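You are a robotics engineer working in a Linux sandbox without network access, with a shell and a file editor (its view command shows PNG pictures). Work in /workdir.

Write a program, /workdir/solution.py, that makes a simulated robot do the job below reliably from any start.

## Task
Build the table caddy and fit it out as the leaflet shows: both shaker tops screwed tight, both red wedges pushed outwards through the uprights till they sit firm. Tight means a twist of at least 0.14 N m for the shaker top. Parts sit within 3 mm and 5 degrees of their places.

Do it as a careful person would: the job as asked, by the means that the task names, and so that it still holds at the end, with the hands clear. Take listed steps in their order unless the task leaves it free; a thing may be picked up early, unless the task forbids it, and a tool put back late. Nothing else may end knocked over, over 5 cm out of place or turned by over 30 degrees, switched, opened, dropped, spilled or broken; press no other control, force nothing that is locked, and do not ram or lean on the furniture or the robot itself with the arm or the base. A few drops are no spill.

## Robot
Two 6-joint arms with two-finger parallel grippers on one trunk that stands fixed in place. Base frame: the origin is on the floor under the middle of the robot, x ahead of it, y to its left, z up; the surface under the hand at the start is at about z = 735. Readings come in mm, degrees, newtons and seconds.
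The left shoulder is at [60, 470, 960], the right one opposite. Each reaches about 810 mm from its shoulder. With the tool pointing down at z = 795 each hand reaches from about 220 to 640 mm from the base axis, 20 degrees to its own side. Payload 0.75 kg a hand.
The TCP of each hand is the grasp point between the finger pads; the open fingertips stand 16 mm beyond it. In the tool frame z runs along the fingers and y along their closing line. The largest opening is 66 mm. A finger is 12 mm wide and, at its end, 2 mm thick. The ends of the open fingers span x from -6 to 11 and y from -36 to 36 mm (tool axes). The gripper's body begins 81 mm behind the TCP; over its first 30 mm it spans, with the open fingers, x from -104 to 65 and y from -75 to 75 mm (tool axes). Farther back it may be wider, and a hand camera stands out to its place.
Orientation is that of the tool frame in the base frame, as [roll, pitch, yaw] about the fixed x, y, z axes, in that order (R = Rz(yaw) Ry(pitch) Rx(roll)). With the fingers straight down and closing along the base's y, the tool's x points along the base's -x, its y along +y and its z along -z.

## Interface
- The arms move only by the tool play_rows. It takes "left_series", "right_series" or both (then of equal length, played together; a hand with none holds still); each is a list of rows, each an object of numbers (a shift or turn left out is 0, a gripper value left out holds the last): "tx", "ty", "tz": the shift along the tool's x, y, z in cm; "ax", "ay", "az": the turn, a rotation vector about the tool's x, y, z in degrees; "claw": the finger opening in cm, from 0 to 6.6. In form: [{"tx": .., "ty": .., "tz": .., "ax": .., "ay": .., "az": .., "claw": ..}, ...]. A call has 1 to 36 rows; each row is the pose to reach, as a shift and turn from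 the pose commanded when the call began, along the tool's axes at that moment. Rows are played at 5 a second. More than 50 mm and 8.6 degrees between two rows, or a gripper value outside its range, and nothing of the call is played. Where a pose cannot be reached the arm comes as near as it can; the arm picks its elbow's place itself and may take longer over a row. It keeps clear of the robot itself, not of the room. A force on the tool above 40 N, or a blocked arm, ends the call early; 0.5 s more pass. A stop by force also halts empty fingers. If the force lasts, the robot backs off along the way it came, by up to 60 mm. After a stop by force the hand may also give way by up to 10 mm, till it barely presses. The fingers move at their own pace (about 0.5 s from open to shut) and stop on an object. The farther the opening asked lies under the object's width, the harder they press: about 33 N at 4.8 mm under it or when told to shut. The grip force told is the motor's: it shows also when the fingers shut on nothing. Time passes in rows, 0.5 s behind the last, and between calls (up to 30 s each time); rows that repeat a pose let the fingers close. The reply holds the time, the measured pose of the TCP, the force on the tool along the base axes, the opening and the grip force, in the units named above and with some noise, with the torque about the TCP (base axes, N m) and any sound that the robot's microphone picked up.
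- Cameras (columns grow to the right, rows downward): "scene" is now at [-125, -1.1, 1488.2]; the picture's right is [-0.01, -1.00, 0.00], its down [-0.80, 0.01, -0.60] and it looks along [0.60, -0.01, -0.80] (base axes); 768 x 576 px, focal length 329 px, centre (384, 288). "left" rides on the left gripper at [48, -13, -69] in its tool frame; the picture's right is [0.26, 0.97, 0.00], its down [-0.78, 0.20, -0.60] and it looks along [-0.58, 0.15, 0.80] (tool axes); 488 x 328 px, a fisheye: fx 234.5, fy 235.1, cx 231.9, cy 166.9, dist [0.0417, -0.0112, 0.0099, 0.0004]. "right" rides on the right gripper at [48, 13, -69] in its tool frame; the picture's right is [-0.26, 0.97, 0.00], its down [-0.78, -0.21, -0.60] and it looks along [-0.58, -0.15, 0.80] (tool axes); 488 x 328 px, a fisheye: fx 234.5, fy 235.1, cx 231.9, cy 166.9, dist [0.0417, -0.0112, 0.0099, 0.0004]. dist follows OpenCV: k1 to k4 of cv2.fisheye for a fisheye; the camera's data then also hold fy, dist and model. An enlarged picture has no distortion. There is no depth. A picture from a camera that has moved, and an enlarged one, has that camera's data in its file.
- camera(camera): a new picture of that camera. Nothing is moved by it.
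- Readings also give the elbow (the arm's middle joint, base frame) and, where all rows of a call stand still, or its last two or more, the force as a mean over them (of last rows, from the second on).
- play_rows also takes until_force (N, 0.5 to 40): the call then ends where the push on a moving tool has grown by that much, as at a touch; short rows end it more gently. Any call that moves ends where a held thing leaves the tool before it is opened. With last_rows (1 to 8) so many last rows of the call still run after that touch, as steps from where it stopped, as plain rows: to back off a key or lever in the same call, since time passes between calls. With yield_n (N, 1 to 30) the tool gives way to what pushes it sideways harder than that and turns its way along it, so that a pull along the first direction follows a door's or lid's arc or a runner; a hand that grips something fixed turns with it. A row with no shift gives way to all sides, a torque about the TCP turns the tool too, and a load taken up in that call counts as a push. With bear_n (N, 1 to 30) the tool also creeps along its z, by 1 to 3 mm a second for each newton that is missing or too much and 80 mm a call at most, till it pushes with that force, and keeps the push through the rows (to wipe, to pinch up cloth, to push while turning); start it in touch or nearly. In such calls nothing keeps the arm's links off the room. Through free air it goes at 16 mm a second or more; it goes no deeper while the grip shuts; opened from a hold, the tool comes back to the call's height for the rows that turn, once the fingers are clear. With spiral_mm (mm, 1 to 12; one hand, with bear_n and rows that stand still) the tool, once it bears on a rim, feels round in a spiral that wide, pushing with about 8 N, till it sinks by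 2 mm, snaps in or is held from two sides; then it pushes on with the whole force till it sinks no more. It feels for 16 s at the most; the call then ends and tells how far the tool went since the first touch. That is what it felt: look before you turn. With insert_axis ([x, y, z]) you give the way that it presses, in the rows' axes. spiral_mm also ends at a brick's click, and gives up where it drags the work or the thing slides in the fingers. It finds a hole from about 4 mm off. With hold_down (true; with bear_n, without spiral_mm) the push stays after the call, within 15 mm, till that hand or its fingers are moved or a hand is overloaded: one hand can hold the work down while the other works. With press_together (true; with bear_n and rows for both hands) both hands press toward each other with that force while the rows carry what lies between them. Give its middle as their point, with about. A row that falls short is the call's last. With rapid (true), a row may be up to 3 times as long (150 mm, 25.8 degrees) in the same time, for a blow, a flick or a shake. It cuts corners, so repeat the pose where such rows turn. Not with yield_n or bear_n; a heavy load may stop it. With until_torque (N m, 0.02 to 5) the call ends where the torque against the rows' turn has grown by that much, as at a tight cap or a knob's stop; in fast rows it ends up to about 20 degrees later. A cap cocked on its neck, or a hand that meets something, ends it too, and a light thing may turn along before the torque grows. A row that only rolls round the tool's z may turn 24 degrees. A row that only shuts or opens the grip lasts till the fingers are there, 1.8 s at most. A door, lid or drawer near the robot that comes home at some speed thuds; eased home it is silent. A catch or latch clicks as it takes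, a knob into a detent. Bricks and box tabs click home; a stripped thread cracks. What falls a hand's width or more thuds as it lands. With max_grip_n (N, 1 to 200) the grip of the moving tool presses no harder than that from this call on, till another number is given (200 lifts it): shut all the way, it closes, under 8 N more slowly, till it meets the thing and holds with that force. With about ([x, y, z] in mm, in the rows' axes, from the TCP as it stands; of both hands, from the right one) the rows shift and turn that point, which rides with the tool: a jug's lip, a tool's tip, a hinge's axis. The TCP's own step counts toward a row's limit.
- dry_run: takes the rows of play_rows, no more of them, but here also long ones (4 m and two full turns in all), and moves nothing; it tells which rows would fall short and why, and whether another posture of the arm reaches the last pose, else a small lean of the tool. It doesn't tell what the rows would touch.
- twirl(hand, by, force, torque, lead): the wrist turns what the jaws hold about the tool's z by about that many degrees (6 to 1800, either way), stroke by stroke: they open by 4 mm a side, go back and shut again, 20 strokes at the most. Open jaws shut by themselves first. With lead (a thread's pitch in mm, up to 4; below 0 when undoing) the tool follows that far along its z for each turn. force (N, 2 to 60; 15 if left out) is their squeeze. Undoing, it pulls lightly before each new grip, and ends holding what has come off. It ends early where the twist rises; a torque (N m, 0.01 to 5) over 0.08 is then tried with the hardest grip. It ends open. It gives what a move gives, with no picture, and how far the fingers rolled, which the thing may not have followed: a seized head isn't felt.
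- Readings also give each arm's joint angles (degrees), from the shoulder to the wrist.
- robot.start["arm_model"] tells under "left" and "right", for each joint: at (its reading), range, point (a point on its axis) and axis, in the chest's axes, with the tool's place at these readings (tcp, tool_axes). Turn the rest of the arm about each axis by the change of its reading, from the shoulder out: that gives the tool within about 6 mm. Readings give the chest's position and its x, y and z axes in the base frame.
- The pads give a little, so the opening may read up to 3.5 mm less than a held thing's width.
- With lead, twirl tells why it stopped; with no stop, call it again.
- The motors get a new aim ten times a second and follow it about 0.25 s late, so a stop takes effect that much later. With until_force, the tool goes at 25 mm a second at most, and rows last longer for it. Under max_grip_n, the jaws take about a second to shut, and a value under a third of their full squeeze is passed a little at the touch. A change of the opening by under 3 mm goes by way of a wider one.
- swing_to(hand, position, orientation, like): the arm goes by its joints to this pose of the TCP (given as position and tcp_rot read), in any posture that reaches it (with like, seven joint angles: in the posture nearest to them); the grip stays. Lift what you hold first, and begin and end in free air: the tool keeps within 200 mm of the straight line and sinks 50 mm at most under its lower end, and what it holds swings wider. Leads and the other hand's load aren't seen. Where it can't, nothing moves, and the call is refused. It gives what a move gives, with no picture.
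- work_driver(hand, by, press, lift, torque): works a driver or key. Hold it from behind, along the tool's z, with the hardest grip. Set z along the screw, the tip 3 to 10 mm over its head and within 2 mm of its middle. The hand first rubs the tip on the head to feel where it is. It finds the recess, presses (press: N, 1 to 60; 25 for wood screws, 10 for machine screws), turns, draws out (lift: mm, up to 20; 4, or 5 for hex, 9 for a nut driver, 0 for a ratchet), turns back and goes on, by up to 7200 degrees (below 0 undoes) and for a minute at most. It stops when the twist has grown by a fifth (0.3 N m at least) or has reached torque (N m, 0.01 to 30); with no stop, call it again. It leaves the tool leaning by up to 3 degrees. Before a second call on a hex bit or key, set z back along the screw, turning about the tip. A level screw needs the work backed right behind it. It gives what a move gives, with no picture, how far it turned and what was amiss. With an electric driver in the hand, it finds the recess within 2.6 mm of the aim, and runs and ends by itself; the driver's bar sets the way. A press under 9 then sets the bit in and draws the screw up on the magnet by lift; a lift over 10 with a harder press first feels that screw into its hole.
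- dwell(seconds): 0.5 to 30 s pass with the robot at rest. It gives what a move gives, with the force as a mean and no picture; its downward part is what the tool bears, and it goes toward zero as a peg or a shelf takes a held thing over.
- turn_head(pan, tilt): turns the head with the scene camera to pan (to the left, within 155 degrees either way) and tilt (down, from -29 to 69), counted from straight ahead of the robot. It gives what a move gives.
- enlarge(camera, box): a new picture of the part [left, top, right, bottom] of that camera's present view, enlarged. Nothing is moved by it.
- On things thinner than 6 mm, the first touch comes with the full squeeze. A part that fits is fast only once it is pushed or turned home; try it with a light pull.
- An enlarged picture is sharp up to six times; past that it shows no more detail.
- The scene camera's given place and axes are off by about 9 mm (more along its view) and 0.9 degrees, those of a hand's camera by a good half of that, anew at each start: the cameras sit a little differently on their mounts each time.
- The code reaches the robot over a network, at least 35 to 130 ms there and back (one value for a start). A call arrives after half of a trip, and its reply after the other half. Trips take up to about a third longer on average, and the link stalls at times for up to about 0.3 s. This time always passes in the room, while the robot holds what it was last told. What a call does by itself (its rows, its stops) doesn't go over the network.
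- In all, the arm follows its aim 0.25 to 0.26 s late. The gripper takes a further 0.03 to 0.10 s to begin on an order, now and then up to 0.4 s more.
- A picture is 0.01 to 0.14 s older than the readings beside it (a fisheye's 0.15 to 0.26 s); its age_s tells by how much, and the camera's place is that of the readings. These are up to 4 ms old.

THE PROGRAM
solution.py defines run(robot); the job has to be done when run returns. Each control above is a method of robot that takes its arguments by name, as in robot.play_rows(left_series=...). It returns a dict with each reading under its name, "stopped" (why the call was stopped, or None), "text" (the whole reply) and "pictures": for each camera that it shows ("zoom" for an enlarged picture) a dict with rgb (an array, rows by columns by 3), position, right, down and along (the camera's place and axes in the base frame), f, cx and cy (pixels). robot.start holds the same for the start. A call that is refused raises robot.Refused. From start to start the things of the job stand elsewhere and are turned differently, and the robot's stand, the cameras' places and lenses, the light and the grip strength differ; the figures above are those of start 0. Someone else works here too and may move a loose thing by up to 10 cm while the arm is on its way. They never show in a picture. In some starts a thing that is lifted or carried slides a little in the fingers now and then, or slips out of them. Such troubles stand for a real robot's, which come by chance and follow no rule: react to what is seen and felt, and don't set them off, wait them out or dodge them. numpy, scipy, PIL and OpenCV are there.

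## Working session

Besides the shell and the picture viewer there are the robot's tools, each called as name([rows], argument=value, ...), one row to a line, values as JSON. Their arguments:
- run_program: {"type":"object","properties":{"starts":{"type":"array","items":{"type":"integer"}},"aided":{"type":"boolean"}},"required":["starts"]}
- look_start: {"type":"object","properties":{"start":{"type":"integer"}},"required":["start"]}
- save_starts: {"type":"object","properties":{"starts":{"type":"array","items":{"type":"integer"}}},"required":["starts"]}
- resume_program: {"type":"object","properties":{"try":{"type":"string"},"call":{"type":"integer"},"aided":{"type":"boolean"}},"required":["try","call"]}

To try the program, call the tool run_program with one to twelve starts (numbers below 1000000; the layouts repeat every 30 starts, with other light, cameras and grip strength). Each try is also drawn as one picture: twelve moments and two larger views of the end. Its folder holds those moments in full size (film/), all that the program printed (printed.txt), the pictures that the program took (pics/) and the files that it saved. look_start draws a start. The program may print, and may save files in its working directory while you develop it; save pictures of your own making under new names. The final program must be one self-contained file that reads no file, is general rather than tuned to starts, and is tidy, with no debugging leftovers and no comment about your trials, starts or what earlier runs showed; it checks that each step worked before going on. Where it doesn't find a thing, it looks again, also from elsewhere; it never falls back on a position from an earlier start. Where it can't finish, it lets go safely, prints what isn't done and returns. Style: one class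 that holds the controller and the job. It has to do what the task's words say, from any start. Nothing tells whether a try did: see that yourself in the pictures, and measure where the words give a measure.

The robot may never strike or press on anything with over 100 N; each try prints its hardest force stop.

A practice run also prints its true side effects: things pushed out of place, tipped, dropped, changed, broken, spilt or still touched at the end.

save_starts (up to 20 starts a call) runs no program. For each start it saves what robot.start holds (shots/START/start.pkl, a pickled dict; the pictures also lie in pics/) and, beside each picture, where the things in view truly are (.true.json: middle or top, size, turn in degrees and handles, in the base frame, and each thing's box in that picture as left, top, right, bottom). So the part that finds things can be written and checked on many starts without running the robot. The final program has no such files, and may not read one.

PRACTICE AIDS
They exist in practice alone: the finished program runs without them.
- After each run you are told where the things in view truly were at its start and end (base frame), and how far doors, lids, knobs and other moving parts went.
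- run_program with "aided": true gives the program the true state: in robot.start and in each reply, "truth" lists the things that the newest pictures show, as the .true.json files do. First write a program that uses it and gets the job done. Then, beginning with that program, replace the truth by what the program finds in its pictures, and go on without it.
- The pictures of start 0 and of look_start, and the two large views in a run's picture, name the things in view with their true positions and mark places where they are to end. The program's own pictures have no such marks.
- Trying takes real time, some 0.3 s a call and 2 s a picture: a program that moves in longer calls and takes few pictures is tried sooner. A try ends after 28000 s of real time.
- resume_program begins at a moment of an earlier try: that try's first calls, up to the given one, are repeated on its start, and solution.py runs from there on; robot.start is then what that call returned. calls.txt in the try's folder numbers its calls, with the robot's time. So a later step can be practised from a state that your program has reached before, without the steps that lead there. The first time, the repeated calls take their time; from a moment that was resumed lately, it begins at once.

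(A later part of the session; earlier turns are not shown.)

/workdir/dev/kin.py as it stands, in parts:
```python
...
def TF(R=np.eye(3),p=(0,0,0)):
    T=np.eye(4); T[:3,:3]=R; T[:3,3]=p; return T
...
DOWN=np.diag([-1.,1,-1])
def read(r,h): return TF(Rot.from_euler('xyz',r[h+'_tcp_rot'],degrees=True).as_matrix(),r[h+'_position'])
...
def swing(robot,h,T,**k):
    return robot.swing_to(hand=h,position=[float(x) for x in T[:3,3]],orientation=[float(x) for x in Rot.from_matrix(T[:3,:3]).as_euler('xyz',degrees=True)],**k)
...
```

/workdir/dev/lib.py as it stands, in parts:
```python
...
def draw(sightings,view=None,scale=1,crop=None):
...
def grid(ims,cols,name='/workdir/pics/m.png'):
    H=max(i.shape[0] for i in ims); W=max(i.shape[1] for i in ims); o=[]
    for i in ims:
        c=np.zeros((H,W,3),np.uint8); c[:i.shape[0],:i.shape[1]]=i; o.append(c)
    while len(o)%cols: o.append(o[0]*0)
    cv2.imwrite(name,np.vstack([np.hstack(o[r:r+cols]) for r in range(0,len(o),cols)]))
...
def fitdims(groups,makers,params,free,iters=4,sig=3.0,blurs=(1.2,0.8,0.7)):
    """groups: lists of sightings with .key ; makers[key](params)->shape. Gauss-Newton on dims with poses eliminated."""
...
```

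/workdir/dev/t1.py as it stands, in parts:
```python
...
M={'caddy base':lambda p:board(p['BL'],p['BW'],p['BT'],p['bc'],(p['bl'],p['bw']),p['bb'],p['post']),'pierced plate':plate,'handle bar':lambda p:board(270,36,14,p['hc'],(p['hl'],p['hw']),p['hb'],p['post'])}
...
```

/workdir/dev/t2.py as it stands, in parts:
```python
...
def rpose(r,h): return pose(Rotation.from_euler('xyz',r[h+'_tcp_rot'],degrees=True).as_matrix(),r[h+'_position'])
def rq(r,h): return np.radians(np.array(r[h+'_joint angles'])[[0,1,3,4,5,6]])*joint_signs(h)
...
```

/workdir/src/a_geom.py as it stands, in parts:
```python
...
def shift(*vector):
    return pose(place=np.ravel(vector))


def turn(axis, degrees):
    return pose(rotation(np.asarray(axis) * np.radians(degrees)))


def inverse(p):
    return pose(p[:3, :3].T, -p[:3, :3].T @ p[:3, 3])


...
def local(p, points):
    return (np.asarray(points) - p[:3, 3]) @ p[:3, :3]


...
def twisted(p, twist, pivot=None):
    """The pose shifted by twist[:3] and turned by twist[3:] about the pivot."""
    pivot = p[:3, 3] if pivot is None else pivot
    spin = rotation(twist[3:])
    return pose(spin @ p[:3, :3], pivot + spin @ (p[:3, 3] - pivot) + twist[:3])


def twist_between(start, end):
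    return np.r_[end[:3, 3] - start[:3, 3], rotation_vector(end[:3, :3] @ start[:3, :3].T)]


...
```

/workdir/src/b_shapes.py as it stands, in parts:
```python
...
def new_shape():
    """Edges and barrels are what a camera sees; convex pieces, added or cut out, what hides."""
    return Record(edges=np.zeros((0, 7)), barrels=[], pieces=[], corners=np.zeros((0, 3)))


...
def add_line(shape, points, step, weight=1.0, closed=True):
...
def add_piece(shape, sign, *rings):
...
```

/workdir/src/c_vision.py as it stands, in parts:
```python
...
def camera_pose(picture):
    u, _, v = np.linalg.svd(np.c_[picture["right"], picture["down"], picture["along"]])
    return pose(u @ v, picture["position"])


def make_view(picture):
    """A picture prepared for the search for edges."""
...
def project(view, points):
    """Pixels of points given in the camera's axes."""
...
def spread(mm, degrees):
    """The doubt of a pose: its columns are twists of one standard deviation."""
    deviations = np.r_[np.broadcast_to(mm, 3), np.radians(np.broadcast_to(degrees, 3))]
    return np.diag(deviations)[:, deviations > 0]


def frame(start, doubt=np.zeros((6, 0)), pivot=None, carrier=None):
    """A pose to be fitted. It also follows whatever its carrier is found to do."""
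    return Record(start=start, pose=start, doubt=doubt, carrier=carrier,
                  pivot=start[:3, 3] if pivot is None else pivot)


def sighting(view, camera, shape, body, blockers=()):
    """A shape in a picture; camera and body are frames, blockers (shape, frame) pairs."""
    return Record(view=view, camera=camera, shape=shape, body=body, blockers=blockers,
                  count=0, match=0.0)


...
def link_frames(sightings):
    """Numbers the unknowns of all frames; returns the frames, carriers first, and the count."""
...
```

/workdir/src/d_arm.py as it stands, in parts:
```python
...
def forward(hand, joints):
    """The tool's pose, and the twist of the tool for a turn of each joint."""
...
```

run_program(starts=[9])

```text
start 9: the program ran to its end; ended at 81 s after 79 calls; force stops 0; side effects: none; picture: runs/009_start9/film.png
truly, at the start (base frame, mm): caddy base middle [522.0, -65.0, 743.0], turned 87.0 degrees; pierced plate middle [515.0, 250.0, 755.0], turned -90.0 degrees; handle bar middle [323.0, -82.0, 742.0], turned -77.0 degrees; dark upright middle [570.0, -260.0, 852.0], turned -90.0 degrees; red wedge middle [664.0, -374.0, 743.0], turned 111.0 degrees; lacquered holder middle [348.0, 237.0, 794.0], turned 153.0 degrees; spice shaker middle [499.0, -239.0, 772.0], turned 165.0 degrees; dark upright middle [570.0, -340.0, 852.0], turned -90.0 degrees; red wedge middle [399.0, -273.0, 743.0], turned 113.0 degrees; lacquered holder middle [343.0, 397.0, 794.0], turned 44.0 degrees; spice shaker middle [548.0, -487.0, 772.0], turned 100.0 degrees; toothpick pot middle [302.0, -391.0, 766.0], turned 167.0 degrees; shaker top middle [377.0, -357.0, 743.0], turned -106.0 degrees; shaker top middle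 [330.0, -524.0, 743.0], turned 79.0 degrees; leaflet middle [767.0, 51.0, 868.0], turned -88.0 degrees
truly, at the end (base frame, mm): caddy base middle [522.0, -65.0, 743.0], turned 87.0 degrees; pierced plate middle [515.0, 250.0, 755.0], turned -90.0 degrees; handle bar middle [323.0, -82.0, 742.0], turned -77.0 degrees; dark upright middle [570.0, -260.0, 852.0], turned -90.0 degrees; red wedge middle [664.0, -374.0, 743.0], turned 111.0 degrees; lacquered holder middle [348.0, 237.0, 794.0], turned 153.0 degrees; spice shaker middle [499.0, -239.0, 772.0], turned 165.0 degrees; dark upright middle [570.0, -340.0, 852.0], turned -90.0 degrees; red wedge middle [399.0, -273.0, 743.0], turned 113.0 degrees; lacquered holder middle [343.0, 397.0, 794.0], turned 44.0 degrees; spice shaker middle [548.0, -487.0, 772.0], turned 100.0 degrees; toothpick pot middle [302.0, -391.0, 766.0], turned 167.0 degrees; shaker top middle [377.0, -357.0, 743.0], turned -106.0 degrees; shaker top middle [330.0, -524.0, 743.0], turned 79.0 degrees; leaflet middle [767.0, 51.0, 868.0], turned -88.0 degrees
```

```bash
cd /workdir/dev && cat > t5.py <<'E'
from t2 import *
D=pickle.load(open(sorted(glob.glob('/workdir/runs/*/out.pkl'))[-1],'rb')); h='right'; q0=None
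for tag,r in D:
    def ik(G):
        q=rq(r,h)
        for k in range(5): T,J,_=forward(h,q); q=q+np.linalg.solve(J,twist_between(T,G))
        return np.degrees(q)
    q=ik(rpose(r,h)); qc=ik(r['cmd']); q0=q if q0 is None else q0
    print(tag[:4],'%5.1f'%r['t'],*['%6.1f'%x for x in np.array(r[h+'_position'])-[400,-100,980]],'|',*['%4d'%(x*100) for x in (qc-q)],'|',*['%4.1f'%x for x in r[h+'_ft_force']])
E
python3 t5.py
```

```text
swin   3.7   -3.1   -3.5   -8.0 |    3  -26 -110   -6  -18   14 | -4.9 -5.5 -1.5
dwel   4.8   -2.6   -2.8   -7.9 |    2  -34  -93   -5  -12   13 | -5.0 -5.3 -0.8
dwel   6.4   -2.4   -2.5   -7.8 |    1  -43  -77   -5  -20   12 | -4.7 -6.7 -1.4
dwel   9.0   -2.0   -2.4   -7.5 |    3  -39  -78   -5   -9   14 | -3.7 -5.2 -0.8
dwel  13.6   -1.6   -2.0   -7.5 |    3  -41  -75   -4    3   14 | -2.1 -3.2  0.3
zero  14.3   -1.6   -2.0   -7.5 |    3  -41  -75   -4    3   14 | -3.5 -2.6 -0.2
zero  15.1   -1.5   -1.9   -7.5 |    3  -44  -69   -4    0   14 | -2.4 -2.1  0.3
zero  15.9   -1.5   -1.9   -7.5 |    3  -44  -69   -4    0   14 | -2.0 -2.5  0.9
zero  16.7   -1.5   -1.7   -7.5 |    2  -48  -63   -4   -1   13 | -2.6 -2.7  0.0
big  17.5   -0.3   -0.4  -22.9 |    1  -40   12   -2  -28    1 |  0.3  1.8  2.9
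down  18.3   -0.7   -0.5  -23.7 |   -1  -32    2   -2  -26    0 |  1.1  0.4  3.1
down  19.1   -0.3   -0.4  -24.6 |    1  -40   17   -2  -34    1 |  0.8  0.8  2.2
down  19.9   -1.0   -1.0  -28.4 |    0  -37  -40   -2    7    1 |  1.4  1.6  1.5
down  20.8   -0.7   -0.7  -28.6 |    3  -39  -21   -9   -1    4 |  1.2  1.4  3.1
down  21.5   -0.8   -0.7  -28.8 |    0  -42   -2   -3  -26    0 | -0.2 -0.1  1.6
down  22.3   -0.5   -0.5  -28.9 |    0  -36    5   -2  -25    1 |  1.1  1.0  2.2
down  23.1   -0.1   -0.2  -30.0 |    1  -48   23   -2  -31    2 |  0.1  1.3  2.6
down  23.9   -0.4   -0.6  -31.3 |    2  -37    0   -2  -18    2 |  1.0  0.6  3.0
down  24.7   -0.5   -0.6  -32.4 |    1  -36   -3   -2  -16    1 |  0.5  0.4  3.0
down  25.5   -0.1   -0.3  -33.4 |    2  -48   15   -2  -24    2 |  1.0  0.3  1.9
dwel  26.6   -0.1   -0.4  -33.7 |    3  -47    8   -2  -17    3 |  0.1  1.3  2.9
dwel  28.2   -0.2   -0.5  -34.3 |    3  -45   -5   -2   -5    3 | -0.6 -0.2  2.4
dwel  30.8   -0.6   -0.7  -34.8 |    1  -49   -9   -2  -11    2 |  0.8  0.4  2.2
up  31.5   -0.6   -0.8  -35.0 |    2  -52  -37   -2   18    2 | -0.9 -1.4  0.5
up  32.4   -0.9   -1.1  -35.1 |    2  -58  -57   -3   31    3 | -1.7 -2.4 -1.3
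up  33.1   -0.9   -1.3  -35.0 |    4  -69  -65   -4   36    5 | -0.9 -1.1  0.7
up  33.9   -1.6   -1.7  -35.0 |   -1  -73  -89    1   41    0 | -1.6 -2.2 -1.4
up  34.7   -2.2   -2.4  -34.3 |    0  -76  -99    0   27    0 | -3.9 -4.0 -2.8
up  35.5   -1.9   -2.3  -33.6 |    1  -83 -102    0   37    2 | -3.1 -3.8 -2.3
up  36.3   -2.0   -2.5  -31.4 |    2  -75 -102    0   29    3 | -3.8 -3.9 -2.1
up  37.1   -2.2   -2.3  -30.7 |   -1  -77 -114    0   43    0 | -3.9 -5.1 -1.5
up  37.9   -2.0   -2.1  -28.6 |    0  -80  -96    0   29    0 | -3.2 -4.0 -3.4
up  38.7   -2.3   -2.4  -28.4 |    0  -84 -115    0   37    0 | -2.2 -2.8 -2.1
up  39.5   -2.2   -2.4  -28.2 |    0  -88 -134    0   59    1 | -3.2 -3.4 -2.1
up  40.3   -2.5   -2.4  -26.5 |   -2  -93 -122    0   38    0 | -2.9 -2.8 -2.4
up  41.1   -1.6   -1.8  -23.9 |    0 -102  -85    0   25    1 | -2.2 -2.1 -2.3
up  41.9   -1.8   -2.1  -22.6 |    1 -105  -85    0   13    2 | -3.4 -4.2 -2.1
up  42.7   -1.6   -1.9  -20.9 |    1  -98  -91    0   27    2 | -2.8 -3.6 -2.3
up  43.5   -1.9   -2.0  -19.9 |    0 -103  -93    0   20    1 | -2.7 -2.7 -3.8
dwel  44.5   -1.8   -1.9  -19.6 |    0  -94 -102    0   34    0 | -3.5 -2.4 -2.6
dwel  46.1   -1.4   -1.9  -19.5 |    2 -100  -90    0   28    3 | -2.9 -2.2 -2.4
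dwel  48.7   -1.2   -1.8  -19.0 |    3 -104  -73    0   15    4 | -1.7 -1.0 -1.0
side  49.5   -1.4   -1.7  -18.7 |    9  -96  -81   -6   22   11 |  0.2 -0.3 -1.4
side  50.3   -1.4   -1.7  -18.6 |   12  -90  -89    0   31   13 | -0.7  0.6 -0.6
side  51.1   -1.4   -1.7  -18.5 |   18  -90  -87    0   29   19 | -0.2 -0.8 -0.4
side  51.9   -1.4   -1.7  -18.4 |   23  -90  -86    0   28   24 |  0.8  1.3 -0.9
side  52.7   -1.4   -1.7  -18.3 |   29  -90  -84    0   26   30 |  1.7  1.7  0.2
side  53.5   -2.5   -0.9  -18.4 |   20  -86  -92    0   30   21 |  2.6  2.8  0.5
side  54.2   -2.8   -0.7  -18.4 |   21  -85  -94    0   31   12 |  0.6  0.2  0.3
side  55.0   -3.0   -0.4  -18.3 |   23  -87  -90    0   28   14 | -0.7 -0.2 -0.6
back  55.8   -3.0   -0.4  -18.2 |   17  -87  -88    0   26    8 |  0.4 -0.6 -0.4
back  56.6   -3.0   -0.4  -18.2 |   12  -87  -88    0   26    3 | -0.4 -0.4 -1.0
back  57.4   -2.8    0.0  -18.3 |    5  -97  -72    0   21   -3 |  0.2  0.1 -0.9
back  58.2   -2.8    0.0  -18.2 |    0  -97  -70    0   19   -9 | -0.3 -0.3 -0.4
back  59.0   -2.8    0.0  -18.2 |   -6  -97  -70    0   19  -15 | -0.8 -0.1 -0.3
back  59.8   -2.8    0.0  -18.1 |  -12  -97  -69    0   17  -21 | -0.1 -0.7 -1.2
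back  60.6   -2.7    0.0  -18.0 |  -17  -98  -64    0   14  -16 | -3.2 -3.6 -1.9
back  61.4   -2.3   -0.3  -17.9 |  -17  -99  -61    0   12  -16 | -0.1 -0.5 -0.4
UP  62.2   -2.0   -1.2    8.1 |   -7  -89 -154    0   67   -5 | -2.7 -2.9 -1.9
DOWN  63.0   -1.5   -0.7  -16.0 |   -7  -90  -40    1   -3   -6 |  4.6  4.3  1.9
UP  63.8   -2.4   -2.1    6.6 |   -6  -85 -191    5   78   -4 | -2.3 -2.1 -2.6
DOWN  64.6   -1.5   -0.8  -14.6 |   -6  -86  -20    1  -27   -6 |  3.8  4.0  2.1
UP  65.5   -1.3   -0.3   11.9 |   -9  -82  -93    1   41   -8 | -3.8 -4.6 -3.7
DOWN  66.2    0.0    0.7  -10.2 |   -6  -95   79    3  -76   -6 |  1.7  2.2  1.6
UP  67.0   -1.2   -0.1   12.3 |   -9  -88  -76    1   29   -8 | -5.0 -5.2 -2.4
DOWN  67.8    0.0    1.0  -10.3 |   -9  -88   66    3  -55   -9 |  1.9  1.8  2.2
UP  68.6   -1.0   -0.1   11.6 |   -8  -91  -84    1   41   -7 | -5.5 -4.3 -2.2
DOWN  69.4   -0.8    0.0  -13.9 |   -7  -86   -5    2  -13   -7 |  3.2  3.4  1.0
UP  70.2   -0.9    0.2   14.8 |   -9  -88  -28    1   -3   -9 | -5.4 -4.4 -2.1
DOWN  71.0   -1.1   -0.2  -12.7 |   -8  -88   19    1  -51   -7 |  3.3  3.9  1.8
swin  72.2   -0.7   -0.1   72.2 |   -6  -20 -119    3   47   -5 | -7.4 -7.6 -4.2
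swin  73.4   -0.7    0.4  -18.4 |  -10 -210    0    4  -16   -8 |  6.9  8.6  1.0
swin  74.5   -1.1   -0.5   72.1 |   -6    0 -156    3   64   -5 | -6.3 -8.2 -4.8
swin  75.8   -0.4    0.1  -17.9 |   -5 -208    7    4  -25   -3 |  8.5  8.6  0.6
swin  76.9   -0.9    0.1   72.0 |   -9  -19 -125    3   52   -8 | -6.3 -7.8 -4.2
swin  78.1   -0.8   -0.1  -18.1 |   -7 -199  -12    3  -14  -15 |  7.2  9.2  1.2
swin  79.3   -0.9   -0.1   71.9 |   -8  -13 -137    3   58   -6 | -6.6 -7.2 -4.1
swin  80.5   -0.4   -0.1  -18.3 |   -4 -205   -4    4  -15  -12 |  7.5  8.1  1.1
```

```bash
cd /workdir && cat > dev/e4.py <<'E'
def run(robot):
    out=[]; h='right'
    swing(robot,'left',TF(DOWN,[330,600,1100]))
    def keep(r,tag): r['cmd']=G.copy(); out.append((tag,r))
    def step(d,tag,prof):
        nonlocal G
        d=G[:3,:3].T@d/10
        r=robot.play_rows(right_series=[dict(tx=d[0]*k,ty=d[1]*k,tz=d[2]*k) for k in prof])
        G=G@TF(np.eye(3),d*10); keep(r,tag)
    ease=lambda n:0.5-0.5*np.cos(np.arange(1,n+1)/n*np.pi)
    for tag,prof,d in (('slow',ease(10),[0,0,30]),('fast',[1],[0,0,30]),('slow',ease(10),[0,0,30]),('hold',[1,1,1,1,1],[0,0,30]),('slow',ease(10),[0,0,30]),('far',ease(8),[-100,-150,-60]),('slow',ease(10),[0,0,30])):
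        if not out: G=TF(DOWN,[400,-100,980]); keep(swing(robot,h,G),'swing')
        for k in range(6):
            step(np.array(d),tag,prof); step(-np.array(d),tag,prof)
    for k in range(6):
        for z in (1010,980):
            G=TF(DOWN,[400,-100,z]); keep(swing(robot,h,G),'swing')
    for k in range(36):
        G=TF(DOWN,[400,-100,979-k]); keep(swing(robot,h,G),'s1')
    for z in (1010,980):
        G=TF(DOWN,[400,-100,z]); keep(swing(robot,h,G),'swing')
    for k in range(36):
        step(np.array([0,0,-1]),'r1',[.5,1])
    pickle.dump(out,open('out.pkl','wb'))
E
cat dev/kin.py dev/e4.py > solution.py; cat > dev/t5.py <<'E'
from t2 import *
D=pickle.load(open(sorted(glob.glob('/workdir/runs/*/out.pkl'))[-1],'rb')); h='right'
for tag,g in itertools.groupby(D,lambda x:x[0]):
    g=[r for _,r in g]
    print(tag,'%.1f'%((g[-1]['t']-g[0]['t'])/max(1,len(g)-1)),*['%.1f'%(r[h+'_position'][2]-r['cmd'][2,3]) for r in g])
    if len(g)==12: print('     ',*['%.1f/%.1f'%(r[h+'_joint angles'][1],r[h+'_joint angles'][3]) for r in g])
E
```

```text
(no output)
```

run_program(starts=[9], aided=true)

```text
start 9: the program ran to its end; ended at 261 s after 172 calls; force stops 0; side effects: none; picture: runs/010_start9/film.png
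truly, at the start (base frame, mm): caddy base middle [522.0, -65.0, 743.0], turned 87.0 degrees; pierced plate middle [515.0, 250.0, 755.0], turned -90.0 degrees; handle bar middle [323.0, -82.0, 742.0], turned -77.0 degrees; dark upright middle [570.0, -260.0, 852.0], turned -90.0 degrees; red wedge middle [664.0, -374.0, 743.0], turned 111.0 degrees; lacquered holder middle [348.0, 237.0, 794.0], turned 153.0 degrees; spice shaker middle [499.0, -239.0, 772.0], turned 165.0 degrees; dark upright middle [570.0, -340.0, 852.0], turned -90.0 degrees; red wedge middle [399.0, -273.0, 743.0], turned 113.0 degrees; lacquered holder middle [343.0, 397.0, 794.0], turned 44.0 degrees; spice shaker middle [548.0, -487.0, 772.0], turned 100.0 degrees; toothpick pot middle [302.0, -391.0, 766.0], turned 167.0 degrees; shaker top middle [377.0, -357.0, 743.0], turned -106.0 degrees; shaker top middle [330.0, -524.0, 743.0], turned 79.0 degrees; leaflet middle [767.0, 51.0, 868.0], turned -88.0 degrees
truly, at the end (base frame, mm): caddy base middle [522.0, -65.0, 743.0], turned 87.0 degrees; pierced plate middle [515.0, 250.0, 755.0], turned -90.0 degrees; handle bar middle [323.0, -82.0, 742.0], turned -77.0 degrees; dark upright middle [570.0, -260.0, 852.0], turned -90.0 degrees; red wedge middle [664.0, -374.0, 743.0], turned 111.0 degrees; lacquered holder middle [348.0, 237.0, 794.0], turned 153.0 degrees; spice shaker middle [499.0, -239.0, 772.0], turned 165.0 degrees; dark upright middle [570.0, -340.0, 852.0], turned -90.0 degrees; red wedge middle [399.0, -273.0, 743.0], turned 113.0 degrees; lacquered holder middle [343.0, 397.0, 794.0], turned 44.0 degrees; spice shaker middle [548.0, -487.0, 772.0], turned 100.0 degrees; toothpick pot middle [302.0, -391.0, 766.0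], turned 167.0 degrees; shaker top middle [377.0, -357.0, 743.0], turned -106.0 degrees; shaker top middle [330.0, -524.0, 743.0], turned 79.0 degrees; leaflet middle [767.0, 51.0, 868.0], turned -88.0 degrees
```

```bash
cd /workdir/dev && python3 t5.py
```

```text
swing 0.0 -8.0
slow 2.6 -8.3 -5.1 -9.7 -6.7 -11.8 -7.2 -10.0 -7.1 -10.5 -7.6 -10.1 -6.9
      30.7/56.6 30.8/61.6 31.0/56.5 31.0/61.5 31.0/56.8 31.0/61.6 31.0/56.5 31.1/61.6 31.0/56.5 31.1/61.6 31.0/56.4 31.1/61.4
fast 0.8 -12.2 -5.5 -11.3 -8.6 -14.2 -8.9 -12.5 -8.9 -12.2 -5.4 -9.1 -8.0
      31.1/56.8 31.1/61.2 31.1/56.6 31.1/61.8 31.1/57.2 31.1/61.8 31.1/56.9 31.1/61.8 31.1/56.8 31.1/61.2 31.1/56.2 31.1/61.6
slow 2.6 -10.6 -7.6 -9.8 -8.8 -12.4 -9.2 -12.3 -8.7 -10.1 -7.6 -10.4 -7.6
      31.1/56.5 31.1/61.6 31.1/56.3 31.1/61.7 31.1/56.8 31.1/61.9 31.1/56.8 31.1/61.8 31.1/56.4 31.1/61.6 31.1/56.4 31.1/61.6
hold 1.6 -13.7 -8.6 -12.3 -9.1 -16.0 -12.6 -14.5 -12.2 -12.4 -8.5 -9.9 -9.6
      31.1/57.0 31.1/61.7 31.1/56.7 31.1/61.8 31.1/57.5 31.1/62.6 31.1/57.3 31.1/62.5 31.0/56.9 31.1/61.8 31.1/56.4 31.1/62.0
slow 2.6 -10.9 -8.3 -11.1 -6.7 -10.5 -6.5 -11.2 -7.9 -12.9 -9.2 -10.9 -7.7
      31.0/56.6 31.1/61.7 31.1/56.6 31.1/61.4 31.1/56.4 31.1/61.4 31.1/56.5 31.1/61.6 31.1/56.9 31.1/61.8 31.1/56.5 31.1/61.5
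far 2.2 -6.8 -7.7 -7.8 -8.6 -7.0 -7.0 -7.4 -7.6 -7.8 -8.1 -7.2 -9.1
      1.4/117.6 30.7/62.2 1.6/117.6 30.7/62.4 1.5/117.6 30.2/63.1 1.3/117.8 30.3/62.9 1.5/117.7 30.5/62.8 1.4/117.8 30.4/63.1
slow 2.6 -8.5 -5.2 -10.9 -5.8 -9.2 -3.9 -10.9 -6.2 -8.6 -6.1 -9.3 -6.4
      30.7/56.6 30.8/61.6 30.8/57.0 30.8/61.6 30.8/56.6 30.9/61.2 30.9/56.9 30.9/61.6 30.9/56.4 31.0/61.5 30.9/56.5 31.0/61.5
swing 0.9 -10.5 -6.5 -11.1 -6.3 -11.5 -5.2 -10.0 -6.4 -11.5 -7.4 -10.6 -6.4
      31.0/56.6 31.0/61.5 31.0/56.7 31.0/61.5 31.0/56.8 31.0/61.3 31.0/56.5 31.0/61.4 31.0/56.8 31.0/61.6 31.0/56.6 31.0/61.4
s1 0.8 -6.5 -5.7 -6.5 -6.3 -5.5 -6.0 -6.4 -5.9 -6.8 -6.0 -5.4 -5.7 -5.2 -6.0 -5.2 -7.2 -6.4 -5.6 -5.2 -4.8 -4.1 -3.6 -3.9 -4.8 -4.0 -4.7 -4.0 -3.4 -4.5 -3.9 -3.9 -3.4 -2.5 -2.6 -3.2 -2.5
swing 0.9 -12.3 -9.2
r1 1.0 -8.7 -9.5 -8.6 -9.3 -10.2 -9.4 -8.5 -9.6 -9.1 -8.5 -9.0 -8.5 -9.4 -8.9 -8.0 -8.1 -7.4 -7.3 -6.7 -6.7 -7.3 -7.1 -6.4 -6.1 -5.3 -6.0 -5.2 -6.3 -5.6 -5.3 -4.6 -4.5 -4.1 -3.4 -4.2 -4.4
```

```bash
cd /workdir/dev && export OMP_NUM_THREADS=1
cat > t6.py <<'E'
from t2 import *
D=pickle.load(open('/workdir/runs/008_start10/out.pkl','rb'))
F=[(D[i-1][1],r['pictures']['zoom']) for i,(t,r) in enumerate(D) if t=='fing_right']
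r,p=F[0]; M=twisted(inverse(rpose(r,'right'))@camera_pose(p),np.array([-2.97,5.59,-2.47,-0.22/57.3,0.66/57.3,-0.13/57.3]))
def bp(M,uv,y):
    d=M[:3,:3]@[(uv[0]-p['cx'])/p['f'],(uv[1]-p['cy'])/p['f'],1]; return (M[:3,3]+d*(y-M[1,3])/d[1]).round(1)[[0,2]].tolist()
for a in (-1,0,1):
  m=turn(Z,a)@M; print(a,m[:3,3])
  print([bp(m,u,-33) for u in [(141,206),(152,225),(92,455),(128,245),(82,420),(0,352),(0,302)]])
  print([bp(m,(u[0]-488,u[1]),-12.55) for u in [(679,193),(687,216),(650,455),(635,477),(671,235),(637,448),(517,368),(517,345),(577,272),(540,277),(488,290)]])
  print([bp(m,(u[0]-976,u[1]),0) for u in [(1195,190),(1150,252),(1120,262),(1085,260),(1062,285),(1057,330),(1070,380),(1095,358),(1100,320)]])
  print([bp(m,u,33) for u in [(313,163),(315,187),(335,201),(451,422),(432,432),(446,451)]])
E
python3 t6.py
```

```text
-1 [ 46.11  18.49 -72.25]
[[8.5, 19.4], [-1.2, 20.0], [-18.0, -53.4], [4.0, -1.0], [-10.3, -49.0], [15.3, -47.2], [21.4, -41.1]]
[[7.8, 22.7], [-2.4, 21.4], [-12.7, -55.9], [-8.8, -60.0], [3.9, -1.7], [-7.1, -56.2], [23.6, -56.8], [25.3, -55.0], [24.5, -41.5], [28.6, -46.9], [32.2, -52.5]]
[[8.7, 17.0], [21.8, -36.8], [27.3, -45.7], [32.1, -50.8], [32.7, -55.2], [30.5, -58.6], [26.5, -61.0], [24.6, -57.9], [26.2, -54.4]]
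[[15.4, 5.1], [7.3, 5.2], [14.2, -17.9], [9.1, -61.2], [1.9, -59.9], [3.3, -62.2]]
0 [ 45.78  19.29 -72.25]
[[9.0, 19.7], [-0.6, 19.9], [-17.0, -53.5], [4.5, -0.9], [-9.5, -49.0], [15.7, -47.1], [21.8, -40.8]]
[[7.8, 23.1], [-2.2, 21.3], [-12.1, -56.0], [-8.4, -60.0], [4.0, -1.6], [-6.7, -56.3], [23.5, -56.6], [25.2, -54.8], [24.4, -41.1], [28.6, -46.5], [32.1, -52.2]]
[[8.4, 17.7], [21.4, -36.1], [26.8, -45.0], [31.7, -50.2], [32.3, -54.7], [30.1, -58.2], [26.0, -60.7], [24.1, -57.6], [25.7, -53.9]]
[[15.4, 3.7], [7.1, 4.5], [14.2, -18.8], [8.9, -61.3], [1.4, -59.9], [2.9, -62.3]]
1 [ 45.44  20.09 -72.25]
[[9.4, 19.9], [0.0, 19.9], [-16.1, -53.6], [5.0, -0.8], [-8.8, -49.1], [16.2, -47.0], [22.2, -40.6]]
[[7.9, 23.5], [-1.9, 21.2], [-11.5, -56.1], [-7.9, -60.1], [4.1, -1.4], [-6.3, -56.4], [23.4, -56.4], [25.2, -54.5], [24.4, -40.7], [28.5, -46.1], [32.1, -51.8]]
[[8.2, 18.4], [20.9, -35.4], [26.4, -44.4], [31.3, -49.6], [31.9, -54.2], [29.7, -57.8], [25.6, -60.5], [23.6, -57.2], [25.3, -53.5]]
[[15.5, 2.1], [6.9, 3.8], [14.2, -19.8], [8.8, -61.4], [0.9, -59.9], [2.5, -62.3]]
```

```bash
cd /workdir/dev && export OMP_NUM_THREADS=1 && cat > t6.py <<'E'
from t2 import *
FP=dict(ax=9,az=16,bx=-1,cx=-13,dx=5,dz=-4,ex=-7,fx=21,gx=23,t0=2,t1=15,t2=20,gb=0,ez=-56)
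def finger(p,s):
    sh=new_shape(); g=p['gb']
    V=lambda x,z,t=0:np.array([x,s*(g+t),z])
    th=lambda z:p['t0']+(p['t1']-p['t0'])*(p['az']-z)/(p['az']+35)
    A,B,C,D,E,F,G=[(p['ax'],p['az']),(p['bx'],p['az']),(p['cx'],-50),(p['dx'],p['dz']),(p['ex'],-50),(p['fx']-4,-40),(p['gx']-1,-35)]
    add_line(sh,[V(*u) for u in (G,A,B,C)],1.5,closed=False)
    add_line(sh,[V(*u) for u in (E,D,F)],1.5,0.7,closed=False)
    add_line(sh,[V(*u,th(u[1])) for u in (G,A)],1.5,closed=False)
    for q in ((A,G,F,D),(B,C,E,D),(A,B,D)): add_piece(sh,1,[V(*u) for u in q],[V(*u,th(u[1])) for u in q])
    q=[(17,-40),G,(33,-48),(33,-58),(27,-80),(17,-80)]; add_piece(sh,1,[V(*u) for u in q],[V(*u,22) for u in q])
    q=[(-14,-50),(20,-54),(20,-80),(-14,-80)]; add_piece(sh,1,[V(*u) for u in q],[V(*u,22) for u in q])
    return sh
MK={s:(lambda p,s=s:finger(p,s)) for s in(-1,1)}
def sight(v,c,w):
    sh={s:MK[s](FP) for s in MK}; fr={s:frame(shift(0,s*w/2,0)) for s in MK}; o=[]
    for s in MK: o.append(sighting(v,c,sh[s],fr[s],[(sh[-s],fr[-s])])); o[-1].key=s
    return o
data=[]
for st in (10,9,2):
    D=pickle.load(open(f'/workdir/runs/008_start{st}/out.pkl','rb'))
    for h in SIDE:
        F=[(D[i-1][1],r['pictures']['zoom']) for i,(t,r) in enumerate(D) if t=='fing_'+h]
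        data.append((inverse(rpose(F[0][0],h))@camera_pose(F[0][1]),[(make_view(p),r[h+'_gripper_width']) for r,p in F[:4]]))
from scipy.optimize import least_squares
M0,V=data[1]
obs=[(0,-1,'ax','az',141,206),(0,-1,'bx','az',152,225),(0,-1,'dx','dz',128,245),(2,-1,'ax','az',191,193),(2,-1,'bx','az',199,216),(2,-1,'dx','dz',183,235),(0,1,'ax','az',313,163),(0,1,'bx','az',315,187),(0,1,'dx','dz',335,201),(2,1,'ax','az',256,177)]
nm=['ax','bx','dx','dz']
def res(x):
    p={**FP,**dict(zip(nm,x[6:]))}; M=twisted(M0,x[:6]*[3,3,3,.005,.005,.005])
    return np.r_[np.concatenate([project(V[k][0],local(M,[p[a],s*V[k][1]/2,p[b]]))-[u,v] for k,s,a,b,u,v in obs]),x[:6]]
s=least_squares(res,np.r_[np.zeros(6),[FP[n] for n in nm]]); print(s.x,s.cost); FP.update(zip(nm,s.x[6:]))
c=frame(twisted(M0,s.x[:6]*[3,3,3,.005,.005,.005]),spread(.05,.01)); S=sum([sight(v,c,w) for v,w in V],[]); link_frames(S)
for bl in (10,5,2): fitdims([S],MK,FP,['cx','ex','fx','gx','t1'],blurs=(bl,),iters=4)
fr=[k for k in FP if k not in('t2','ez')]
fitdims([S],MK,FP,fr)
for rep in range(2):
    G=[]
    for M0,V in data:
        c=frame(M0,spread(3.5,.35)); S=sum([sight(v,c,w) for v,w in V],[]); f=fit(S); G.append(S)
        if rep: print('%.2f'%f.match,twist_between(M0,c.pose)*[1,1,1,57.3,57.3,57.3],np.sqrt(np.diag(f.covariance))*[3.5,3.5,3.5,.35,.35,.35])
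    if not rep:
      for st in range(30):
        d=pickle.load(open(f'/workdir/shots/{st}/start.pkl','rb'))
        for h in SIDE:
            p=d['pictures'][h]; c=frame(inverse(rpose(d,h))@camera_pose(p),spread(3.5,.35)); S=sight(make_view(p),c,d[h+'_gripper_width']); f=fit(S); S[0].view.distances=None
            if f.match>0.6: G.append(S)
      print(len(G)); fitdims(G,MK,FP,fr,iters=5)
grid([draw(G[k],G[k][j].view) for k,j in((1,0),(1,4),(2,2))],3)
E
time python3 t6.py
```

```text
[-0.    1.01 -0.4  -0.5  -0.01 -0.43 12.6   3.16  8.81 -5.13] 14.650133620345235
match 1.00 cx=-7.35(0.08) ex=-10.28(0.12) fx=22.12(0.08) gx=28.64(0.05) t1=15.87(0.14)
match 1.00 cx=-8.34(0.09) ex=-11.26(0.12) fx=22.29(0.08) gx=27.03(0.06) t1=17.61(0.14)
match 0.85 cx=-9.26(0.10) ex=-11.95(0.15) fx=22.10(0.09) gx=26.32(0.06) t1=18.86(0.15)
match 0.59 ax=12.40(0.15) az=18.18(0.37) bx=1.91(0.21) cx=-10.69(0.22) dx=8.12(0.17) dz=-3.37(0.43) ex=-13.68(0.29) fx=21.47(0.13) gx=25.82(0.09) t0=-0.32(0.31) t1=20.05(0.21) gb=0.84(0.07)
66
match 0.24 ax=-5.25(0.78) az=15.83(2.72) bx=-10.35(1.13) cx=-24.98(0.43) dx=-7.57(0.41) dz=-13.60(0.45) ex=-24.81(0.46) fx=3.16(0.42) gx=7.78(0.42) t0=-2.05(0.96) t1=15.81(0.20) gb=1.13(0.03)
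0.54 [-11.     1.65  -9.29   0.49   0.29  -0.23] [0.08 0.14 0.21 0.1  0.09 0.06]
0.21 [-3.45  3.05  3.69  0.35 -1.16 -0.19] [0.13 0.15 0.23 0.09 0.12 0.1 ]
0.34 [-9.33 -1.4  -1.94 -0.12 -0.45  1.35] [0.13 0.25 0.31 0.17 0.11 0.12]
0.56 [-10.97  -6.82  -2.06   0.35   0.6    0.63] [0.07 0.12 0.18 0.08 0.08 0.06]
0.23 [-0.43 -5.29  2.63 -0.36 -1.4  -0.69] [0.14 0.15 0.25 0.09 0.14 0.09]
0.56 [-14.1   -4.6   -1.55  -0.54   0.09   0.2 ] [0.07 0.12 0.18 0.09 0.08 0.05]
real	0m12.843s
user	0m11.739s
sys	0m1.085s
```

```bash
cd /workdir/dev && export OMP_NUM_THREADS=1 && python3 - <<'E'
s=open('t6.py').read()
s=s[:s.index('for rep in range(2)')]
exec(s)
for v,w in V: v.rgb=(255*np.clip(v.rgb/110,0,1)**0.8).astype(np.uint8)
grid([draw(S,V[k][0],1.6)[200:] for k in (0,1,2,3)],2)
E
```

```text
[-0.    1.01 -0.4  -0.5  -0.01 -0.43 12.6   3.16  8.81 -5.13] 14.650133620345235
match 1.00 cx=-7.35(0.08) ex=-10.28(0.12) fx=22.12(0.08) gx=28.64(0.05) t1=15.87(0.14)
match 1.00 cx=-8.34(0.09) ex=-11.26(0.12) fx=22.29(0.08) gx=27.03(0.06) t1=17.61(0.14)
match 0.85 cx=-9.26(0.10) ex=-11.95(0.15) fx=22.10(0.09) gx=26.32(0.06) t1=18.86(0.15)
match 0.59 ax=12.40(0.15) az=18.18(0.37) bx=1.91(0.21) cx=-10.69(0.22) dx=8.12(0.17) dz=-3.37(0.43) ex=-13.68(0.29) fx=21.47(0.13) gx=25.82(0.09) t0=-0.32(0.31) t1=20.05(0.21) gb=0.84(0.07)
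```

View /workdir/pics/m.png

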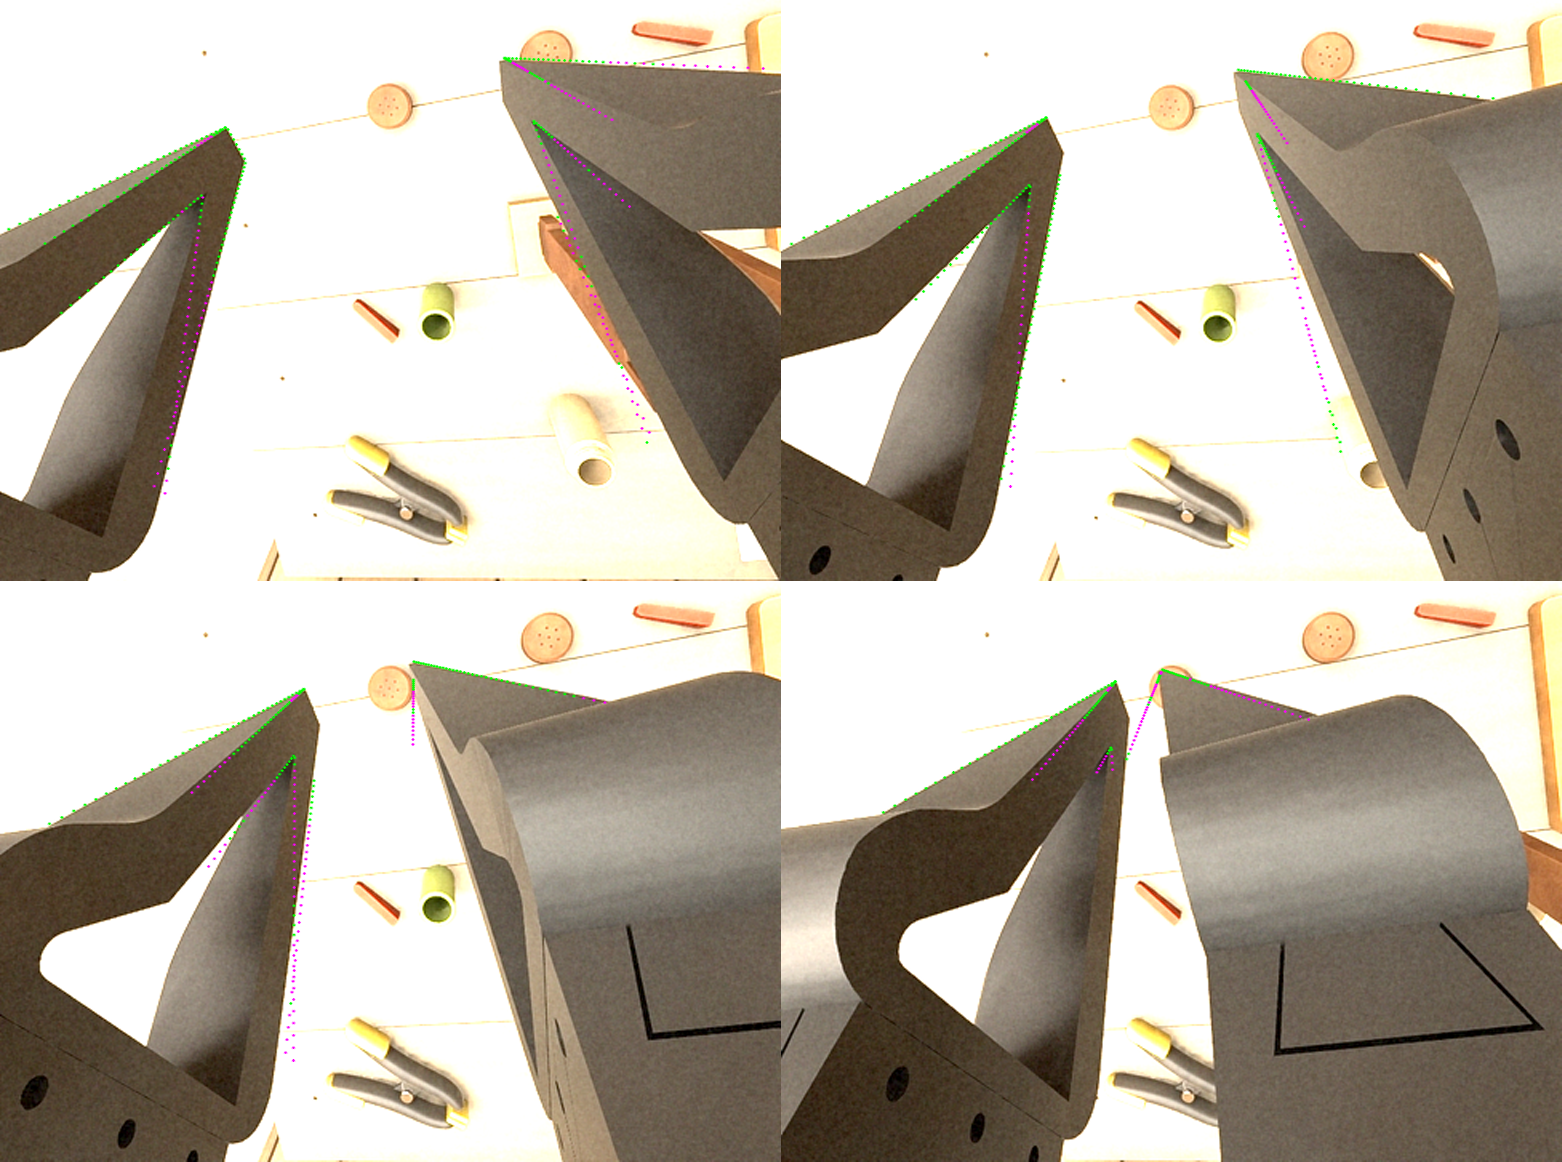

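```bash
cd /workdir/dev && export OMP_NUM_THREADS=1 && cat > t7.py <<'E'
s=open('t6.py').read(); exec(s[:s.index('obs=[')])
pts={(0,-1):dict(A=(226,128),B=(244,160),D=(205,192),E=(103,537),F=(25,346),G=(57,242)),
(1,-1):dict(A=(1047,118),B=(1063,152),D=(1031,183),E=(950,531),F=(878,333),G=(881,244)),
(2,-1):dict(A=(305,689),B=(319,726),D=(296,755),E=(236,1106),F=(168,902),G=(143,826)),
(3,-1):dict(A=(1116,682),B=(1128,720),D=(1111,748),E=(1074,1102),F=(1030,892),G=(985,828)),
(0,1):dict(A=(500,62),B=(503,100),D=(533,120),E=(725,480),F=(692,229)),
(1,1):dict(A=(1236,71),B=(1240,113),D=(1257,130),E=(1407,488),F=(1363,249)),
(2,1):dict(A=(413,662),E=(537,1075),F=(480,847))}
N='ABDEFG'
def res(x):
    M=twisted(M0,x[:6]*[3,3,3,.005,.005,.005]); Q=dict(zip(N,x[6:].reshape(-1,3))); o=[x[:6],(x[:3]*3-[-2.97,5.59,-2.47])*0.5]
    for (k,s),d in pts.items():
        for n,(u,v) in d.items():
            o.append(project(V[k][0],local(M,Q[n]*[1,s,1]+[0,s*V[k][1]/2,0]))-[(u-781*(k%2))/1.6,(v-581*(k//2)+200)/1.6])
    return np.concatenate(o)
s=least_squares(res,np.r_[np.zeros(6),9,0,16,-1,0,16,5,0,-4,-7,0,-55,18,0,-45,22,0,-40]); print(s.x[:6]*[3,3,3,.29,.29,.29],s.cost,dict(zip(N,s.x[6:].reshape(-1,3))))
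E
python3 t7.py
```

```text
[-2.06  2.02 -1.71 -0.59 -0.   -0.88] 245.16759078706423 {'A': array([ 9.71,  0.45, 17.63]), 'B': array([ 0.45, -0.07, 16.02]), 'D': array([ 4.87,  1.22, -2.24]), 'E': array([-13.29,   6.34, -54.86]), 'F': array([ 13.46,   4.94, -42.69]), 'G': array([  7.06,  24.41, -17.99])}
```

```bash
cd /workdir/dev && export OMP_NUM_THREADS=1 && sed -i 's/,G=(57,242)//; s/,G=(881,244)//; s/,G=(143,826)//; s/,G=(985,828)//' t7.py && python3 - <<'E'
s=open('t6.py').read()
s=s.replace("np.array([x,s*(g+t),z])","np.array([x,s*(g+t+p['k']*(16-z)/71+p['kx']*x/20),z])").replace("gb=0,ez=-56","gb=0,ez=-56,k=6,kx=0,bz=16").replace("(p['bx'],p['az'])","(p['bx'],p['bz'])")
open('t6.py','w').write(s)
E
cat >> t7.py <<'E'
Q=dict(zip(N,s.x[6:].reshape(-1,3)))
FP.update(ax=Q['A'][0],az=Q['A'][2],bx=Q['B'][0],bz=Q['B'][2],dx=Q['D'][0],dz=Q['D'][2],ex=np.interp(-50,[Q['E'][2],Q['D'][2]],[Q['E'][0],Q['D'][0]]),fx=4+Q['F'][0]-.5,gb=Q['A'][1],k=Q['E'][1]-Q['A'][1],cx=-18,gx=21,t0=1,t1=13)
c=frame(twisted(M0,s.x[:6]*[3,3,3,.005,.005,.005]),spread(.05,.01)); S=sum([sight(v,c,w) for v,w in V],[]); link_frames(S)
for bl in (8,4,2): fitdims([S],MK,FP,['cx','fx','gx','t1'],blurs=(bl,),iters=4)
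fr=[k for k in FP if k not in('t2','ez')]
fitdims([S],MK,FP,fr)
for rep in range(3):
    G=[]
    for M0,V in data:
        c=frame(M0,spread(3.5,.35)); S=sum([sight(v,c,w) for v,w in V],[]); f=fit(S); G.append(S)
        if rep==2: print('%.2f'%f.match,twist_between(M0,c.pose)*[1,1,1,57.3,57.3,57.3],np.sqrt(np.diag(f.covariance))*[3.5,3.5,3.5,.35,.35,.35])
    if rep<2:
      for st in range(30):
        d=pickle.load(open(f'/workdir/shots/{st}/start.pkl','rb'))
        for h in SIDE:
            p=d['pictures'][h]; c=frame(inverse(rpose(d,h))@camera_pose(p),spread(3.5,.35)); S=sight(make_view(p),c,d[h+'_gripper_width']); f=fit(S); S[0].view.distances=None
            if f.match>0.6: G.append(S)
      print(len(G)); fitdims(G,MK,FP,fr,iters=5)
      e=np.array([twist_between(g[0].camera.start,g[0].camera.pose) for g in G])*[1,1,1,57,57,57]; print(e.mean(0),e.std(0))
E
python3 t7.py
```

```text
[-2.06  2.18 -1.71 -0.6   0.   -0.68] 72.02031032000944 {'A': array([ 9.7 ,  0.49, 17.79]), 'B': array([ 0.52, -0.08, 16.01]), 'D': array([ 4.91,  1.23, -2.2 ]), 'E': array([-13.  ,   6.25, -54.92]), 'F': array([ 13.48,   4.98, -42.66]), 'G': array([ 22.,   0., -40.])}
match 0.99 cx=-21.07(0.08) fx=16.57(0.07) gx=23.96(0.05) t1=19.61(0.19)
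match 0.99 cx=-21.69(0.08) fx=16.79(0.07) gx=22.51(0.06) t1=20.84(0.19)
match 0.98 cx=-21.59(0.08) fx=16.97(0.07) gx=22.50(0.06) t1=20.48(0.18)
match 0.94 ax=9.86(0.13) az=17.96(0.37) bx=-0.20(0.19) cx=-22.21(0.17) dx=3.97(0.11) dz=0.07(0.31) ex=-12.48(0.16) fx=16.50(0.10) gx=21.93(0.08) t0=1.36(0.31) t1=20.39(0.23) gb=0.22(0.07) k=6.64(0.11) kx=0.14(0.04) bz=17.75(0.39)
66
match 0.56 ax=4.06(0.66) az=15.18(2.76) bx=0.63(1.10) cx=-24.37(0.44) dx=-1.13(0.41) dz=-14.62(0.44) ex=-14.21(0.43) fx=9.03(0.42) gx=14.50(0.42) t0=-3.08(1.08) t1=15.96(0.25) gb=-0.55(0.06) k=7.28(0.08) kx=-0.15(0.03) bz=17.46(2.82)
[ 1.07 -0.14  3.07 -0.1   0.03 -0.08] [3.61 3.51 4.33 0.2  0.27 0.3 ]
37
match 0.41 ax=15.25(0.53) az=38.47(0.62) bx=2.71(0.54) cx=-27.08(0.55) dx=8.46(0.52) dz=26.01(0.58) ex=-16.88(0.55) fx=26.72(0.53) gx=30.05(0.53) t0=2.65(0.42) t1=30.88(0.37) gb=1.59(0.08) k=7.17(0.10) kx=0.57(0.05) bz=36.97(0.65)
[-2.86 -0.34 -9.93 -0.03  0.03 -0.08] [3.42 4.38 4.15 0.48 0.24 0.84]
0.56 [ 2.97 -0.55  7.2  -0.19  0.25 -0.91] [0.06 0.07 0.12 0.04 0.06 0.05]
0.41 [ 7.9   2.26  4.74 -0.53  0.24 -1.34] [0.06 0.08 0.13 0.05 0.05 0.04]
0.54 [ 0.49  7.55 12.05  0.06 -0.26 -0.11] [0.06 0.08 0.11 0.03 0.06 0.05]
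0.55 [ 3.1  -7.29 15.48 -0.07  0.13  0.33] [0.07 0.08 0.12 0.04 0.06 0.05]
0.45 [-2.24 -3.34  0.56  0.45  0.03  0.32] [0.05 0.09 0.14 0.05 0.05 0.05]
0.33 [-3.36 -6.79 -3.95 -1.41  0.09 -1.17] [0.06 0.09 0.16 0.05 0.05 0.05]
```

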